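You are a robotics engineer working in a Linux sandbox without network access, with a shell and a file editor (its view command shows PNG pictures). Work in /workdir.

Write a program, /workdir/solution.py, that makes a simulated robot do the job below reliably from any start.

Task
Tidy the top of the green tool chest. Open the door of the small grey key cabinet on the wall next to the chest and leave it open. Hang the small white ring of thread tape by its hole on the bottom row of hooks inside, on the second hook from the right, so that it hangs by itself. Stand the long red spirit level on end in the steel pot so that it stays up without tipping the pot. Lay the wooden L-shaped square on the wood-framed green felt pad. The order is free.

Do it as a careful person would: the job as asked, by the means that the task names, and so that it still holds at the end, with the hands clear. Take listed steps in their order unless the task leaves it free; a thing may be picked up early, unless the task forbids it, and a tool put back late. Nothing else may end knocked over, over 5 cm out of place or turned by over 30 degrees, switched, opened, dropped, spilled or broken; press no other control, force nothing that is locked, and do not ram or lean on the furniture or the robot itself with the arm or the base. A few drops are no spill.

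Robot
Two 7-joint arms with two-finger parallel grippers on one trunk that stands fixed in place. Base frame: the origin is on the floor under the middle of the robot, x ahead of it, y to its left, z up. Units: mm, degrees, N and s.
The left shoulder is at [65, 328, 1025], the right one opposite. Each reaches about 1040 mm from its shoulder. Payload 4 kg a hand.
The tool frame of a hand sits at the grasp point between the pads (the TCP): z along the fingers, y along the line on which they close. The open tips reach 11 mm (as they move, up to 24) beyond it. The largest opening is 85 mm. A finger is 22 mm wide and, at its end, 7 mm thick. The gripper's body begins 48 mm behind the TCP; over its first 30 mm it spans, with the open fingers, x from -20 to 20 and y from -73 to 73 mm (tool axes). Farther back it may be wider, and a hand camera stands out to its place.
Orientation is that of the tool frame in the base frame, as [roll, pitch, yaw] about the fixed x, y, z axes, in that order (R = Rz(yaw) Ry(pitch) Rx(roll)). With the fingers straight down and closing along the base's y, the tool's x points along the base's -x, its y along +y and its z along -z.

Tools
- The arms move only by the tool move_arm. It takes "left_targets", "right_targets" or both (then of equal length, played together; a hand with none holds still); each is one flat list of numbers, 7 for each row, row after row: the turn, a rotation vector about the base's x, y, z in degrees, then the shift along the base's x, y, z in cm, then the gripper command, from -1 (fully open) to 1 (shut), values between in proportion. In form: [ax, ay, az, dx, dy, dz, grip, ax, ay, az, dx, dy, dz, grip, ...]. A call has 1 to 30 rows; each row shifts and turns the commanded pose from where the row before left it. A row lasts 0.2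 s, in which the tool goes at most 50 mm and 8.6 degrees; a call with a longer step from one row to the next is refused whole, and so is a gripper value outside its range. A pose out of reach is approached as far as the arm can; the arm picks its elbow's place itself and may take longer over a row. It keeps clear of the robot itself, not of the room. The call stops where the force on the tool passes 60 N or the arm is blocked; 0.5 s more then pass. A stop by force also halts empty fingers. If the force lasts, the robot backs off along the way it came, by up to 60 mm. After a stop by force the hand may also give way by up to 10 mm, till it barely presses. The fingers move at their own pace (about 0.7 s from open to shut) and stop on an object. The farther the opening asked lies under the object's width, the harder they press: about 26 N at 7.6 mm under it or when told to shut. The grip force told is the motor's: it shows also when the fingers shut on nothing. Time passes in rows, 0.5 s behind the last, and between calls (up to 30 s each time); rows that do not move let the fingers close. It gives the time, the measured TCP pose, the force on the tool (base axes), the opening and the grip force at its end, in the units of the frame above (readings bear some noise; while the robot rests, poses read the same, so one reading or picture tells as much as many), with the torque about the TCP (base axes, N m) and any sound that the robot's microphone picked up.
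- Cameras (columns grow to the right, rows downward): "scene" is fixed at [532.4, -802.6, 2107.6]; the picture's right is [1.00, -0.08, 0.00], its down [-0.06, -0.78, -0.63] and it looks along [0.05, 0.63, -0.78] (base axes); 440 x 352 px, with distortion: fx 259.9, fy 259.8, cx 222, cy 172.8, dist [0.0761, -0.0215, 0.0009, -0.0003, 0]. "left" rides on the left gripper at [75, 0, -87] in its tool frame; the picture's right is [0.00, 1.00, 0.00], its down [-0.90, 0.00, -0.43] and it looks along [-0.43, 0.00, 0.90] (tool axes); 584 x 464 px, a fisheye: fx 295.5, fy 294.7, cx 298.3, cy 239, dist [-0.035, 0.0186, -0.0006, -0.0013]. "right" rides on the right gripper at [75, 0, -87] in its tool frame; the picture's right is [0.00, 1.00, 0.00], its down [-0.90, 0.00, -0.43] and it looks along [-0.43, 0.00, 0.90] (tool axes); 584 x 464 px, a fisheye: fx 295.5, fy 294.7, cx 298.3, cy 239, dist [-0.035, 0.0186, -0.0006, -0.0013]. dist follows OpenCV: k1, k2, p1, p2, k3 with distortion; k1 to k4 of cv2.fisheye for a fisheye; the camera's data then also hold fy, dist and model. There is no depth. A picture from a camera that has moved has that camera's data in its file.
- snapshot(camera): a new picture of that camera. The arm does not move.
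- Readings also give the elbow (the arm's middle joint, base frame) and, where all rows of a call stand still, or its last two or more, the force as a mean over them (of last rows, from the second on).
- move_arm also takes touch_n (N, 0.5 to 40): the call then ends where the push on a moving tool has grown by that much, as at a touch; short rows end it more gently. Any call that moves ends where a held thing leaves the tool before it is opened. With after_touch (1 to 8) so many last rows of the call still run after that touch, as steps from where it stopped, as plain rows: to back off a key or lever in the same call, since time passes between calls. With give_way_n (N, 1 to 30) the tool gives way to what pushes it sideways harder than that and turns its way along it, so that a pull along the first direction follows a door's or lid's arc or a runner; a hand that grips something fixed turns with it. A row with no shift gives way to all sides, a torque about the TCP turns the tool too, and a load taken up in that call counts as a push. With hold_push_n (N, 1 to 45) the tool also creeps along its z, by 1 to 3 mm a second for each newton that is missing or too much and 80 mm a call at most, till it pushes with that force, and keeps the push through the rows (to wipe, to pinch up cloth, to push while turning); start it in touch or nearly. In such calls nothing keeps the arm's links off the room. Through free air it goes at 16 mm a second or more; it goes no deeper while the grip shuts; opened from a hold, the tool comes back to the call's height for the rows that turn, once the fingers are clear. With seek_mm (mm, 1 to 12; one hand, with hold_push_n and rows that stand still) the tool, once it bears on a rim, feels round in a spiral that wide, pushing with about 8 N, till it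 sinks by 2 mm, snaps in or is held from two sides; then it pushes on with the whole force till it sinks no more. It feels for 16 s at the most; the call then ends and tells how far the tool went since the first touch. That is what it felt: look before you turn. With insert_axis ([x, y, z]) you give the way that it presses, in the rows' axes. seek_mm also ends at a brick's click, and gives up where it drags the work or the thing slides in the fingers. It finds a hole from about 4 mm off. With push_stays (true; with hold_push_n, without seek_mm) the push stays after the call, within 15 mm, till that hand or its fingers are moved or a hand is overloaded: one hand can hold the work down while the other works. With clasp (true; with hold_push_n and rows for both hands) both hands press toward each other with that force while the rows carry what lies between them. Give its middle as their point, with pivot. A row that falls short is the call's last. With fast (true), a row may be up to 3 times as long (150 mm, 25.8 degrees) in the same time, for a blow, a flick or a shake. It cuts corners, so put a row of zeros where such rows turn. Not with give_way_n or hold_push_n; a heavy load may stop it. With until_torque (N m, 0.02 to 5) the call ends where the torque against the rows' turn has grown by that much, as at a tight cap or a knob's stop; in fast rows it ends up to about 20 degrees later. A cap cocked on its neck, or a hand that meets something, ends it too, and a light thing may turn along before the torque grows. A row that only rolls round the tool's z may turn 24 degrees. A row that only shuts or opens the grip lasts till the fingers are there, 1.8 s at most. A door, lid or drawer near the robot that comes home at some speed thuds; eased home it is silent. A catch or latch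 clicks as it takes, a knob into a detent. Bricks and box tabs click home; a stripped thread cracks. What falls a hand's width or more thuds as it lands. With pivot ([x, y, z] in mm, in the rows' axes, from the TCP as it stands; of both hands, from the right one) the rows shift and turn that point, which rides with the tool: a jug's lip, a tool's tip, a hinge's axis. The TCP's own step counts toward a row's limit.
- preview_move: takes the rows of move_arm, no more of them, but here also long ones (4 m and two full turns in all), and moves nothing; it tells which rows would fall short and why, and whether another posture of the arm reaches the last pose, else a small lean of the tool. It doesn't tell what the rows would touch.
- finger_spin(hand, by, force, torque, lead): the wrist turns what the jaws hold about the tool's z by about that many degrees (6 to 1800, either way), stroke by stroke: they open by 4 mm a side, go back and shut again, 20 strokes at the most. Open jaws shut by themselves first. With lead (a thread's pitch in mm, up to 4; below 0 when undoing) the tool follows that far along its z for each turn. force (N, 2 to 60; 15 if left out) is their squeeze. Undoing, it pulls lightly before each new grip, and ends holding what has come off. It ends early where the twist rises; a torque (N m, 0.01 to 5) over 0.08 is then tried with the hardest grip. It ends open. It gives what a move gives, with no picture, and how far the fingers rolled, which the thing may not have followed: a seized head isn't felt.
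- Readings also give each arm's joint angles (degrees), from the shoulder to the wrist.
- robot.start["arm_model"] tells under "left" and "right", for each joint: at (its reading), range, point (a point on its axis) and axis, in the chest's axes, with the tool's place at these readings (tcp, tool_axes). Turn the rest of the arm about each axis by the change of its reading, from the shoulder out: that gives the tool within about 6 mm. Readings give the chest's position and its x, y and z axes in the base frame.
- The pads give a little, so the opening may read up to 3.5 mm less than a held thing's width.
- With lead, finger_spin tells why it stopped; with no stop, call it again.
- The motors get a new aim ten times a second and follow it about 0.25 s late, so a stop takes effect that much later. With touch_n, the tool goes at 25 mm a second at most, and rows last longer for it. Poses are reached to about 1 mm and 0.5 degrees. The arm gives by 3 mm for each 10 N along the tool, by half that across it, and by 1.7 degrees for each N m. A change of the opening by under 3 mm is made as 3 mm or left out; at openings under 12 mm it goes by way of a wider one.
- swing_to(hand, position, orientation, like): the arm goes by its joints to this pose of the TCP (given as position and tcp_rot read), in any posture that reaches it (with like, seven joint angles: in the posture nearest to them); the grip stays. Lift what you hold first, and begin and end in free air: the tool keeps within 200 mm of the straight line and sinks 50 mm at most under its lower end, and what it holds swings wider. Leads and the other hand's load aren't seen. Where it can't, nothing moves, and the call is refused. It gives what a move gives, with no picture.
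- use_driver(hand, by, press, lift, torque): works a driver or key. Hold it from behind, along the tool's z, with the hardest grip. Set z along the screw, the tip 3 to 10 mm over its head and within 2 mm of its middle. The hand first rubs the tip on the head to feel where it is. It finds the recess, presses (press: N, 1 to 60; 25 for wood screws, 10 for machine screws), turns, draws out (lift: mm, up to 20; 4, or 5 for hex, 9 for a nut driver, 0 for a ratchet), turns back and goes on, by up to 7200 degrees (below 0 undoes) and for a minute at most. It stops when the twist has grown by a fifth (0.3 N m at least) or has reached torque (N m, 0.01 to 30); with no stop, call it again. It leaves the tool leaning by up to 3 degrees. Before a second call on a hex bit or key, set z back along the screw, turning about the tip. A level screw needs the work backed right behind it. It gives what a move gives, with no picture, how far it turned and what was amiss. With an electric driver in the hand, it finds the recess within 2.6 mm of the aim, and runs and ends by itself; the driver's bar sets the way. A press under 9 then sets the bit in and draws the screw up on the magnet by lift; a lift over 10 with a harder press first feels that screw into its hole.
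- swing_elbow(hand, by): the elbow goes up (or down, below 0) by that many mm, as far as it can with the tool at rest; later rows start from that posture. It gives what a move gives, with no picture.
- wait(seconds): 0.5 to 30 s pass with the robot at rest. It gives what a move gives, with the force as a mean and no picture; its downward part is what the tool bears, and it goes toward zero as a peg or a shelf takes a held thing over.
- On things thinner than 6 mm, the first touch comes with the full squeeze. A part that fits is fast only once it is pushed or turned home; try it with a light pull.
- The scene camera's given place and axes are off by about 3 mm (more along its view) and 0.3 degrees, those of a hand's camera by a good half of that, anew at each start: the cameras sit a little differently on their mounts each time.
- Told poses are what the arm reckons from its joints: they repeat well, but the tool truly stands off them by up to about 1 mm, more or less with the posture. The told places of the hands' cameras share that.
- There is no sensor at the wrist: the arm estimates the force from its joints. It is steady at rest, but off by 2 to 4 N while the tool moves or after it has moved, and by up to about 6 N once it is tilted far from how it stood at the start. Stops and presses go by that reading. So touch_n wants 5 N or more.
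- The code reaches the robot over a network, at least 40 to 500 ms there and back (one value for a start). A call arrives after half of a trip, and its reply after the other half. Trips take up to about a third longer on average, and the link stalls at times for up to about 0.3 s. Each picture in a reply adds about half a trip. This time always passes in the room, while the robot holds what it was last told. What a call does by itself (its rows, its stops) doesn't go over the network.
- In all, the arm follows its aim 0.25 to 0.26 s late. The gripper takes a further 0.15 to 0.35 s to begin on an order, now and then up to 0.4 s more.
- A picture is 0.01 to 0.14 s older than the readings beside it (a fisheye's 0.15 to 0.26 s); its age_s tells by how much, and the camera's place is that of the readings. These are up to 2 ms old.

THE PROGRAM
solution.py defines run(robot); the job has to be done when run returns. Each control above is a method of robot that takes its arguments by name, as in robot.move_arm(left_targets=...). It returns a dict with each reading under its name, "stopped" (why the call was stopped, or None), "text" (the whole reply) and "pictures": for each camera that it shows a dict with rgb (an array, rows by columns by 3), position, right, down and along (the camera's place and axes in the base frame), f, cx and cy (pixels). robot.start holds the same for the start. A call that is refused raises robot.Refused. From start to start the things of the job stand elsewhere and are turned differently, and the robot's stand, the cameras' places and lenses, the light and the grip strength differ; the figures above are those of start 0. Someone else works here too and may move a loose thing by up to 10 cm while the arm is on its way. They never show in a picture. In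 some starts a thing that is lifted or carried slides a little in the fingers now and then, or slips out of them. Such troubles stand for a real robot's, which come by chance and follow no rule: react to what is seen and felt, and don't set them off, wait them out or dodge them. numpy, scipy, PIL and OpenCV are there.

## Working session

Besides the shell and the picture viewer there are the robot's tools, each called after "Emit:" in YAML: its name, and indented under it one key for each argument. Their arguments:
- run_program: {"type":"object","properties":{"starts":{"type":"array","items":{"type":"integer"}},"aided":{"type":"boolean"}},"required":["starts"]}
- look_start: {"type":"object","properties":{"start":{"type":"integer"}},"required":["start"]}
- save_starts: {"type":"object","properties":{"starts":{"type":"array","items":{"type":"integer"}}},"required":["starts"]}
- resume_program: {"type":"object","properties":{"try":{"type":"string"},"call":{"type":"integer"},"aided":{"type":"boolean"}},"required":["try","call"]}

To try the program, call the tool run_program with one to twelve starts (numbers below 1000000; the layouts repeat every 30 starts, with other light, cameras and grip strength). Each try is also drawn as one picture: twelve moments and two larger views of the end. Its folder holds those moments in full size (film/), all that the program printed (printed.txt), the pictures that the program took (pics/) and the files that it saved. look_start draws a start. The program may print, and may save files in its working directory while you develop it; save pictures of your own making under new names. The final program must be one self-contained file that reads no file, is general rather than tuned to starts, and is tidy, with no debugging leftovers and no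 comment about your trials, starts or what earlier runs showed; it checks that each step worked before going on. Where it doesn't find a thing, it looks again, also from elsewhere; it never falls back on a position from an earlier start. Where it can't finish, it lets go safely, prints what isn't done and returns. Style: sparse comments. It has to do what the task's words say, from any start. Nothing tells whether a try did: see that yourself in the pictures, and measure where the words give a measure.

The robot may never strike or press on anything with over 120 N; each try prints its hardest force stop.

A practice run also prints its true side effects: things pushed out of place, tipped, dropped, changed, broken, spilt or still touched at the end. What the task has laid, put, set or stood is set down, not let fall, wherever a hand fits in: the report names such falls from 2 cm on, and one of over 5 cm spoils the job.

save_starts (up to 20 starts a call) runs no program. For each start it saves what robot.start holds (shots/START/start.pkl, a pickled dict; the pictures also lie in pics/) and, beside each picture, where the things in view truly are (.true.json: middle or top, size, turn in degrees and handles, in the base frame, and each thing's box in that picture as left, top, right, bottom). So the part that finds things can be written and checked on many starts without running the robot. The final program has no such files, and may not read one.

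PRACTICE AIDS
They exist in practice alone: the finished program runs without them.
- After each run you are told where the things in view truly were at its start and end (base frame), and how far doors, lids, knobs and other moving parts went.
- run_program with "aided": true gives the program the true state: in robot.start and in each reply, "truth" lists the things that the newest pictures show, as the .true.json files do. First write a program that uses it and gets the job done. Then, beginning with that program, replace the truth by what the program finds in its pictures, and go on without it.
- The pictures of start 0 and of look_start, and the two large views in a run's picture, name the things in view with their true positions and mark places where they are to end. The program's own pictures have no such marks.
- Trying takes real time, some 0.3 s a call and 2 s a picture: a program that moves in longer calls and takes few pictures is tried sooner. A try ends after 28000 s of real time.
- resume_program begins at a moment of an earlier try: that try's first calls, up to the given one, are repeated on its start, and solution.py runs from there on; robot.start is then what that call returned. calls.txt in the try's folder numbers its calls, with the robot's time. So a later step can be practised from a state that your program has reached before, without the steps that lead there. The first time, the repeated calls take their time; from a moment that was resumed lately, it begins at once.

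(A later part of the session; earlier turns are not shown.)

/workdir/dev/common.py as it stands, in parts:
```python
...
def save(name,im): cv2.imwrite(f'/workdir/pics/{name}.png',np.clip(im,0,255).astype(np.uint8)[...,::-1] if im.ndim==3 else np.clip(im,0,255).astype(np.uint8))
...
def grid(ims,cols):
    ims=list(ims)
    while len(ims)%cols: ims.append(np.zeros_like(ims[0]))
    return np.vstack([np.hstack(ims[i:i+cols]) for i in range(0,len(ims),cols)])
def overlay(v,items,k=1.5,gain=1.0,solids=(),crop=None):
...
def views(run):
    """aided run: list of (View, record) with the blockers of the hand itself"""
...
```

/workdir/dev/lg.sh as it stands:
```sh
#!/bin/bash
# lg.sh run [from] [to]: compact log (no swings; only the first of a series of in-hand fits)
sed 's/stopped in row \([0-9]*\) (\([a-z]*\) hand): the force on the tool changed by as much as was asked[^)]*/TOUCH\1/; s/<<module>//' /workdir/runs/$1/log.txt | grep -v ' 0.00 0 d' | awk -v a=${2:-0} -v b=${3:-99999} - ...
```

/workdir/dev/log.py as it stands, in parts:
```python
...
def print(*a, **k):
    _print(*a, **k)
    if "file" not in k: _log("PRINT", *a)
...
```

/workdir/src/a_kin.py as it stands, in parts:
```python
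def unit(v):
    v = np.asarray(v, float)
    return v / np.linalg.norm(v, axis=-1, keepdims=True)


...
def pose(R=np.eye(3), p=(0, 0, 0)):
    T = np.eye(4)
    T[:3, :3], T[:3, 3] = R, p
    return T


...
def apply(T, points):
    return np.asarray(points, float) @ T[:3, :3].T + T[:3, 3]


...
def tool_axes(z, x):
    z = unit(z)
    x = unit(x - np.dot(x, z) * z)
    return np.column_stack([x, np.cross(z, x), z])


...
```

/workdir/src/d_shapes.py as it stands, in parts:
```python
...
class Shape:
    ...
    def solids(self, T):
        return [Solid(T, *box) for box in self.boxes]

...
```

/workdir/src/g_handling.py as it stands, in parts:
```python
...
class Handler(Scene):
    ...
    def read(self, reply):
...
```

```bash
cd /workdir; for r in 017_start2 017_start3 017_start19; do echo == $r; dev/lg.sh $r | grep 'TRUE held\|PRINT\|PLAN \(carry\|seize\|set_aside\)\|TOUCH\|stopped\|grip \|fit PAD' | awk '/PLAN watch/{exit} 1' | grep -v 'mv . grip' | cut -c1-130 | awk '/square/{f=1} f' | head -22; done
```

```text
== 017_start2
[176.3 c79] TRUE held square in tool [21.3 45. 47. ] [ 640. -167. 1037.] 159.0 1
[176.3 c79] grip square [22.1 45. 45.2] [180. 46.7 180. ]
[176.3 c79] PLAN carry<lay_square right 103 [ 893.4 -162.9 1112.2] [-180. -46.7 35.9] 
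[188.3 c85] TRUE held square in tool [20.9 44.8 46.7] [ 959. -171. 1095.] -144.0 1
[188.3 c85] grip square [19.8 45. 48.6] [180. 43.2 180. ]
[188.3 c85] PRINT lay_square: the right arm has no room for its next move
[188.3 c85] PLAN carry<lay_square right 121 [ 888.9 -145.9 1120.5] [180. -43.2 25.6] 
[191.6 c88] TRUE held square in tool [20.9 44.9 47.3] [ 951. -166. 1100.] -154.0 2
[191.6 c88] grip square [19.2 45. 49.3] [180. 42. 180.]
[191.6 c88] PRINT lay_square: the right arm has no room for its next move
[191.6 c88] PLAN carry<lay_square right 131 [ 873.1 -162.8 1122.9] [-180. -42. 25.5] 
[194.4 c91] TRUE held square in tool [21. 45.2 46.8] [ 935. -183. 1102.] -154.0 3
[194.4 c91] grip square [19. 45. 49.3] [180. 41.5 180. ]
[197.6 c94] TRUE held square in tool [21. 45.4 46.9] [ 974. -165. 1015.] -155.0 4
[197.6 c94] grip square [19.6 45. 48.9] [180. 42.6 180. ]
[203.5 c97] mv r lower<lay_square 19 [ -0.5 -0.1 -18.2] p [ 912.4 -144.4 1009.2] F [0.3 1.1 0.7] o 29.9 TOUCH14
[211.9 c102] PLAN seize<take right 11 [ 709.1 -296.4 1062.8] [-180. -14. 44.8] tilt 14 lean 0
[228.2 c114] TRUE held level in tool [ 6.7 -0.1 3.5] [ 711. -292. 1061.] 45.0 1
[228.2 c114] grip level [ 4.3 -0. -8.5] [-90. -24.2 0. ]
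[228.2 c114] PLAN carry<stand_level right 22 [ 793.2 -70.7 1337.5] [ 180. 65.8 -130. ] 
[248.9 c122] TRUE held level in tool [7.4 0.1 3. ] [ 793. -71. 1329.] -131.0 80
[248.9 c122] grip level [ 5.1 -0. 1.2] [-90. -14.5 0. ]
== 017_start3
[247.4 c112] TRUE held square in tool [ -1.8 -44.6 26.5] [ 666. -251. 1034.] -55.0 0
[247.4 c112] grip square [ -2.1 -45. 27.1] [-180. -54.8 -0. ]
[247.4 c112] PLAN set_aside<carry right 100 [ 614.9 -256.5 1057.2] [180. -54.8 -56.2] 
[254.8 c116] mv r lower<set_aside 19 [ 0.2 -0.7 -19. ] p [ 635.5 -287.1 985.4] F [1.3 0.9 3.5] o 29.9 TOUCH13
[258.6 c118] PRINT lay_square: the square has to be taken another way
[265.4 c122] fit PAD sighting<update 0.89 130 d [1.1 3.9 0. ] [ 0. 0. -0.9]
[265.4 c122] PLAN seize<take right 16 [ 648.6 -299.5 1062. ] [-180. -20. -56.1] tilt 20 lean 0
[299.6 c125] fit PAD sighting<update 0.90 9 d [9.8 9. 0. ] [ 0. 0. -1.4]
[311.3 c133] TRUE held square in tool [-15.4 -44.3 14.8] [ 677. -269. 1043.] -56.0 0
[311.3 c133] grip square [-18.9 -45. 25.1] [-179.8 -11.2 -0. ]
[311.3 c133] PLAN set_aside<carry right 101 [ 650.3 -309. 1076.1] [180. -11.2 -56. ] 
[321.2 c138] mv r lower<set_aside 20 [ -0.3 0. -19.6] p [ 654.6 -316.1 995.1] F [ 0.5 -1.1 2.8] o 29.9 TOUCH17
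[325.1 c140] PRINT lay_square: the square has to be taken another way
[360.8 c144] PLAN seize<slide_pot right 33 [ 754.6 -197.1 1156.1] [-180. -30. 0.] tilt 30 lean 0
[364.1 c147] fit PAD sighting<update 1.00 148 d [-4.4 -1.4 0. ] [ 0. 0. -0.1]
[378.8 c154] mv r lower<slide_pot 17 [ -0.6 -0.3 -16. ] p [ 789.6 -150.7 1085. ] F [ 3.1 -1.1 -1.7] o 69.3 TOUCH12
[388.2 c159] PLAN seize<take right 37 [ 610.5 -259.9 1051.2] [180. -55. -56.8] tilt 55 lean 0
[395.8 c163] fit PAD sighting<update 0.99 123 d [ 5.6 -0.4 0. ] [ 0. 0. -0.6]
[407.1 c171] TRUE held square in tool [ -1.2 -44.2 26.5] [ 665. -253. 1035.] -57.0 0
[407.1 c171] grip square [ -1.8 -45. 27.7] [-179.8 -55.9 -0. ]
[407.1 c171] PLAN carry<lay_square right 51 [ 965. -294.4 1110.1] [179.7 -55.9 7.9] 
[419.2 c177] TRUE held square in tool [ -1.9 -44.7 27. ] [ 980. -248. 1093.] 8.0 1
== 017_start19
[175.1 c73] TRUE held square in tool [-12.6 -45. 9.2] [ 657. 240. 1036.] 89.0 0
[175.1 c73] grip square [-12.3 -45. 8.6] [-125. 0. -90.]
[175.1 c73] PLAN carry<lay_square left 20 [ 897.9 560.8 1108.4] [180. -55. 13.2] 
[181.9 c77] TRUE held square in tool [-11.9 -45.5 8.8] [ 888. 605. 1093.] 103.0 0
[181.9 c77] grip square [-12.2 -45. 8.5] [-124.9 0. -90. ]
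[181.9 c77] PRINT lay_square: the pad does not show where it was
[194.7 c83] TRUE held square in tool [-12. -45.2 8.9] [ 888. 605. 1093.] 103.0 0
[194.7 c83] PLAN carry<lay_square left 8 [ 898. 562.9 1108.3] [180. -55.1 12.9] 
[203.4 c88] TRUE held square in tool [-11.7 -45.3 9. ] [ 888. 607. 1093.] 103.0 0
[203.4 c88] grip square [-12.3 -45. 8.7] [-124.8 0. -90. ]
[203.4 c88] PRINT lay_square: the pad does not show where it was
[213.3 c92] TRUE held square in tool [-11.7 -45.3 9. ] [ 888. 607. 1093.] 103.0 0
[213.3 c92] PLAN carry<lay_square left 8 [ 898.2 563.8 1108.4] [-180. -55.2 12.9] 
[224.0 c98] TRUE held square in tool [-12.3 -45.4 9. ] [ 888. 608. 1093.] 103.0 0
[224.0 c98] grip square [-12.4 -45. 9. ] [-124.7 0. -90. ]
[224.0 c98] PRINT lay_square: the pad does not show where it was
[232.1 c103] TRUE held square in tool [-12.2 -45.4 8.9] [ 888. 608. 1093.] 103.0 0
[232.1 c103] PLAN carry<lay_square left 8 [ 898. 563.8 1108.6] [-180. -55.3 13. ] 
[241.6 c108] TRUE held square in tool [-12.2 -45.4 8.9] [ 888. 608. 1093.] 103.0 0
[241.6 c108] grip square [-12.4 -45. 9. ] [-124.7 0. -90. ]
[241.6 c108] PRINT lay_square: the pad does not show where it was
[241.6 c108] PLAN set_aside<free_hands left 101 [ 655.1 194.3 1055. ] [180. -55.3 -0.7] 
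```

```bash
cd /workdir; export OMP_NUM_THREADS=1 OPENBLAS_NUM_THREADS=1; cat > dev/t37.py <<'E'
exec(open('/workdir/dev/common.py').read())
ims=[]
for run in sys.argv[1:]:
    seen=set()
    for v,r in views(run):
        for n,a in r['arms'].items():
            if a['load']=='level' and n!=r['cam'] and 'pot' in r['true']:
                p,l=r['true']['pot'],r['true']['level']
                if p['tilt']>2 or p['centre'][2]>1026 or abs(l['tilt']-90)>1 or np.linalg.norm(v.eye-p['centre'])>480: continue
                key=tuple((v.eye//20).astype(int))
                if key in seen: continue
                seen.add(key)
                mouth=np.add(p['centre'],65*UP); d=mouth-v.eye; F=tool_axes(UP,d)  # x depth, y lateral
                G=tool_axes(d,UP) # z line of sight, x up
                L=pose((a['tcp']@a['nominal'])[:3,:3],l['centre']); P=pose(p=p['centre'])
                s=np.sign(L[2,0]); foot=lambda T:apply(T,(-217*s,0,0))
                fl=fit(LEVEL,L,[v],(10,10,10,2,2,2),spans=(8,5,3,2,1.5)); fp=fit(POT,P,[v],(10,10,10,0,0,0),LEVEL.solids(fl.pose),spans=(8,5,3,2,1.5))
                print(run[-3:],r['call'],f'd{np.linalg.norm(d):.0f} el{np.degrees(np.arcsin(-unit(d)[2])):.0f} lens',r['arm']['lens'],f'| pot {fp.share:.2f}/{fp.count}',(fp.pose[:3,3]-P[:3,3])@G,f'| foot {fl.share:.2f}/{fl.count}',(foot(fl.pose)-foot(L))@G)
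                ims.append(overlay(v,[(POT,P),(LEVEL,L)],k=2.5,gain=1.4,crop=(mouth+20*UP,330,400)))
save('m',grid(ims[:10],5))
E
python3 dev/t37.py 017_start3 017_start8 017_start2 015_start4 015_start27 015_start12
```

```text
rt3 212 d301 el40 lens [-0.2  0.2 -0.6] | pot 0.90/35 [ 3.8 -2.  -4.2] | foot 1.00/86 [ 5.  -2.7  2.9]
rt3 223 d297 el26 lens [-0.2  0.2 -0.6] | pot 0.94/44 [ 4.9 -4.2 -4.4] | foot 0.97/88 [ 6.3 -4.3  5.1]
rt3 228 d371 el54 lens [-0.2  0.2 -0.6] | pot 0.92/36 [ 2.8  0.1 -4.5] | foot 1.00/72 [4.1 0.4 5.5]
rt3 279 d298 el41 lens [-0.2  0.2 -0.6] | pot 0.92/36 [ 4.  -2.  -4.5] | foot 1.00/87 [6.4 1.1 4.4]
rt8 130 d298 el41 lens [-0.8  1.8 -2.4] | pot 0.98/43 [ 1.3  0.5 -2.7] | foot 0.96/86 [ 2.3 -0.1  6.5]
rt8 142 d300 el40 lens [-0.8  1.8 -2.4] | pot 1.00/39 [ 1.5 -0.  -1.5] | foot 1.00/94 [ 2.1 -0.6  1.5]
rt2 125 d302 el40 lens [ 0.5  0.9 -0.2] | pot 0.88/37 [ 1.4  0.4 -2.5] | foot 0.95/91 [ 2.9 -0.7  8.2]
rt4 115 d294 el40 lens [ 4.3  0.1 -6. ] | pot 0.95/40 [ 0.8 -0.3 -2.6] | foot 1.00/81 [ 1.2 -1.1  3.4]
t27 109 d302 el40 lens [-1.  -1.1 -0.3] | pot 1.00/37 [ 0.3  0.7 -0.7] | foot 1.00/94 [1.  7.2 1.8]
```

View /workdir/pics/m.png

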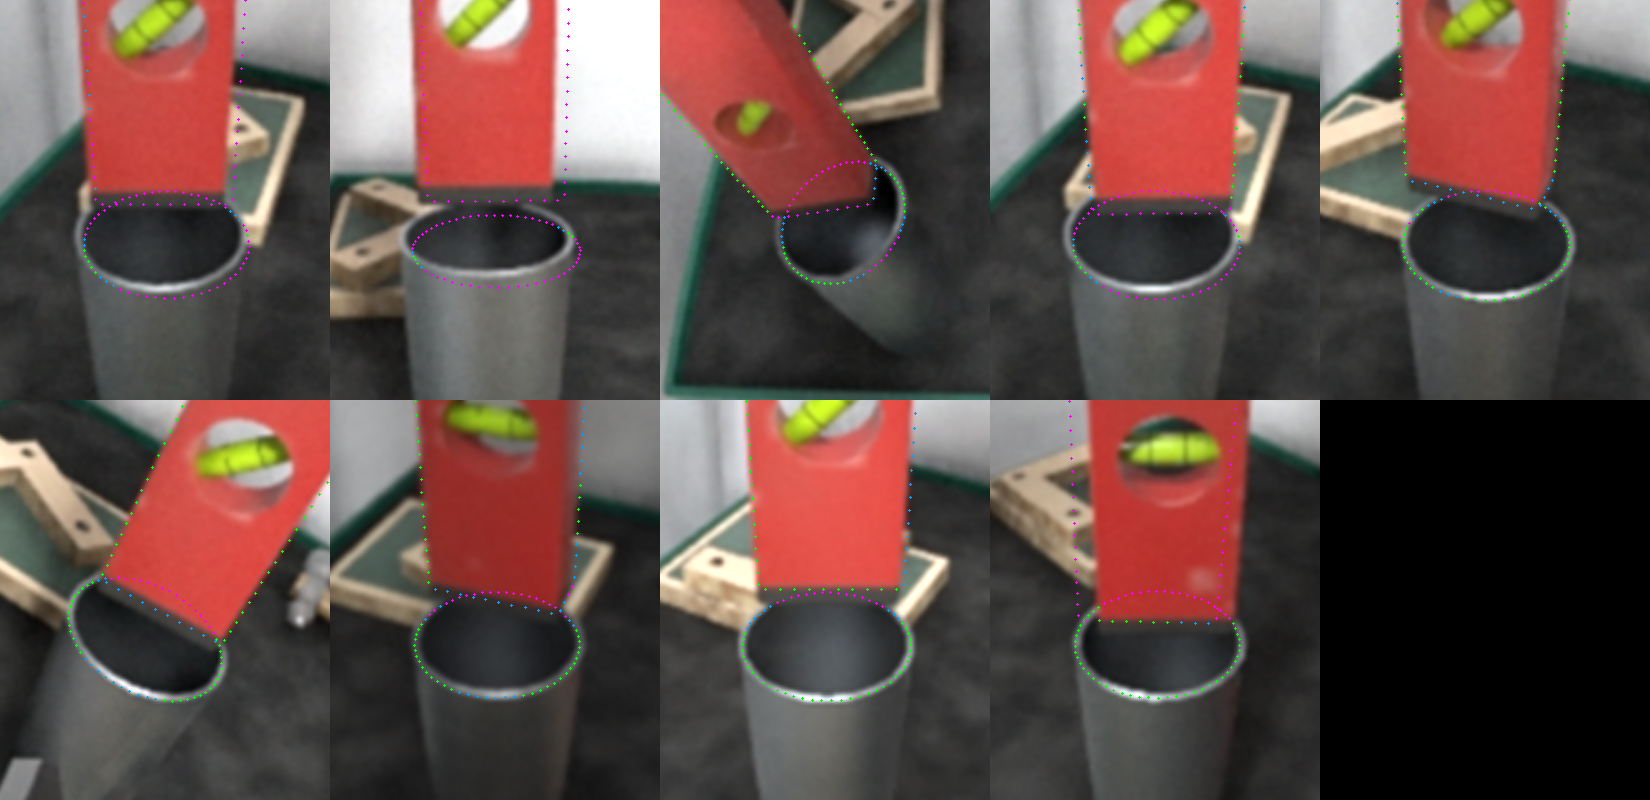

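```bash
cd /workdir; cat /tmp/m1.txt | cut -c1-200 | tail -40; wc -l src/*.py
```

```text
     Pl look:r30 look:r14 Pr pull:l60 look:l15 POT80 Pl seiz:r42 tape[t42 l0] Pr seiz:l19 carr:l30 POT65 Pl seiz:r36 square[t45 l0] seiz:r36 carr:r45 hy60 level[t14 l0] seiz:r13 carr:r14 watc:l28 | ca
0 The job is done.
     look:r30 look:r12 pull:r56 look:r16 POT38 seiz:r37 tape[t35 l0] seiz:r21 carr:r30 square[t45 l0] seiz:r23 carr:r77 hy60 level[t14 l0] seiz:r10 carr:r21 watc:l38 | calls 88 sim 182 cpu 40
1 The job is done.
     Pl look:r30 look:r12 Pr pull:l40 look:l15 POT38 Pl seiz:r42 tape[t42 l0] Pr seiz:l19 carr:l38 square[t55 l0] Pl seiz:r53 carr:r26 hy60 level[t14 l0] seiz:r26 carr:r22 watc:l36 | calls 101 sim 212
5 The job is done.
     look:r30 look:r12 pull:r56 look:r16 POT38 seiz:r47 tape[t35 l0] seiz:r12 carr:r35 square[t45 l0] seiz:r27 carr:r39 hy59 level[t14 l0] seiz:r13 carr:r19 watc:l36 | calls 89 sim 180 cpu 42
7 The job is done.
     look:l21 look:l9 pull:l25 look:l15 tape[t35 l0] seiz:l14 carr:l40 square[t45 l0] seiz:l28 carr:l19 hy59 level[t0 l6] seiz:l23 carr:l20 watc:r29 | calls 75 sim 149 cpu 27
10 The job is done.
     Pl look:r30 look:r12 Pr pull:l40 look:l15 POT38 Pl seiz:r42 tape[t42 l0] Pr seiz:l19 carr:l40 square[t45 l0] Pl seiz:r41 carr:r19 hy53 level[t14 l0] seiz:r11 carr:r20 watc:l32 | calls 96 sim 192 
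11 The job is done.
     Pl look:r30 look:r12 Pr pull:l40 look:l15 tape[t42 l0] seiz:l15 carr:l32 square[t55 l0] Pl seiz:r27 carr:r26 hy60 level[t14 l0] seiz:r11 carr:r37 watc:l39 | calls 82 sim 170 cpu 23
14 The job is done.
     Pl look:r30 look:r14 Pr pull:l60 look:l14 POT38 Pl seiz:r40 tape[t42 l0] Pr seiz:l19 carr:l30 square[t55 l0] Pl seiz:r39 carr:r20 hy60 level[t14 l0] seiz:r11 carr:r16 watc:l30 | calls 89 sim 178 
15 The job is done.
     look:r30 look:r12 pull:r56 look:r16 POT38 seiz:r44 tape[t35 l0] seiz:r21 carr:r30 POT73 seiz:r42 square[t45 l0] seiz:r34 carr:r40 hy59 level[t14 l0] seiz:r25 carr:r16 watc:l38 | calls 98 sim 204 
16 The job is done.
     look:r30 look:r12 pull:r56 look:r16 tape[t42 l0] seiz:r20 carr:r32 POT38 seiz:r41 square[t45 l0] seiz:r23 carr:r33 hy59 level[t14 l0] seiz:r12 carr:r19 watc:l38 | calls 94 sim 191 cpu 87
18 The job is done.
     look:r30 look:r12 pull:r56 look:r15 tape[t35 l0] seiz:r13 carr:r30 POT38 seiz:r42 square[t45 l0] seiz:r51 carr:r41 hy59 level[t14 l6] seiz:r28 carr:r22 watc:l36 | calls 84 sim 176 cpu 95
19 The job is done.
     look:l22 look:l11 pull:l29 look:l16 tape[t35 l0] seiz:l15 carr:l32 square[t55 l0] seiz:l22 carr:l21 hy60 level[t0 l-18] seiz:l69 carr:l31 watc:r30 | calls 80 sim 165 cpu 26
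20 The job is done.
     Pl look:r30 look:r14 Pr pull:l60 look:l15 POT38 Pl seiz:r40 tape[t42 l0] Pr seiz:l19 carr:l29 square[t45 l0] Pl seiz:r65 carr:r45 hy61 level[t14 l0] seiz:r11 carr:r21 watc:l29 | calls 92 sim 180 
22 The job is done.
     Pr look:l29 look:l9 pull:l29 look:l14 tape[t42 l0] seiz:l26 carr:l31 square[t55 l0] Pl seiz:r25 carr:r19 hy59 level[t-14 l0] seiz:r16 carr:r18 watc:l33 | calls 83 sim 169 cpu 16
23 The job is done.
     look:r25 look:r11 pull:r53 look:r9 POT38 seiz:r40 tape[t35 l0] seiz:r25 carr:r38 square[t35 l0] seiz:r27 carr:r24 hy60 level[t0 l0] seiz:r7 carr:r15 watc:l35 | calls 86 sim 171 cpu 38
24 The job is done.
     look:r30 look:r12 pull:r56 look:r16 tape[t35 l0] seiz:r10 carr:r29 square[t55 l0] seiz:r49 carr:r45 hy60 level[t14 l0] seiz:r12 carr:r29 watc:l36 | calls 80 sim 165 cpu 25
25 The job is done.
     Pl look:r30 look:r14 Pr pull:l59 look:l14 POT38 Pl seiz:r40 tape[t42 l0] Pr seiz:l19 carr:l29 POT73 Pl seiz:r72 square[t45 l0] seiz:r25 carr:r23 hy59 level[t14 l0] seiz:r12 carr:r13 watc:l30 | ca
28 The job is done.
     look:r30 look:r12 pull:r56 look:r16 POT38 seiz:r37 tape[t35 l0] seiz:r21 carr:r30 square[t45 l0] seiz:r40 carr:r34 hy59 level[t14 l0] seiz:r13 carr:r22 watc:l33 | calls 87 sim 185 cpu 38
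29 lay_square: the right arm has no room for its next move
The job is done.
     Pr look:l29 look:l9 pull:l29 look:l14 tape[t35 l0] seiz:l15 carr:l30 square[t45 l0] Pl seiz:r29 square[t45 l0] seiz:r20 carr:r28 hy61 level[t14 l0] seiz:r11 carr:r13 watc:l29 | calls 81 sim 161 c
6 The job is done.
     look:r25 look:r13 pull:r34 look:r9 POT38 seiz:r39 tape[t10 l0] seiz:r15 carr:r31 square[t35 l0] seiz:r25 carr:r27 hy53 level[t0 l0] seiz:r9 carr:r21 watc:l34 | calls 83 sim 167 cpu 53
   30 src/0_head.py
  157 src/a_kin.py
   52 src/b_view.py
  388 src/c_motion.py
  126 src/d_shapes.py
  207 src/e_sight.py
  241 src/f_scene.py
  247 src/g_handling.py
  251 src/h_job.py
 1699 total
```

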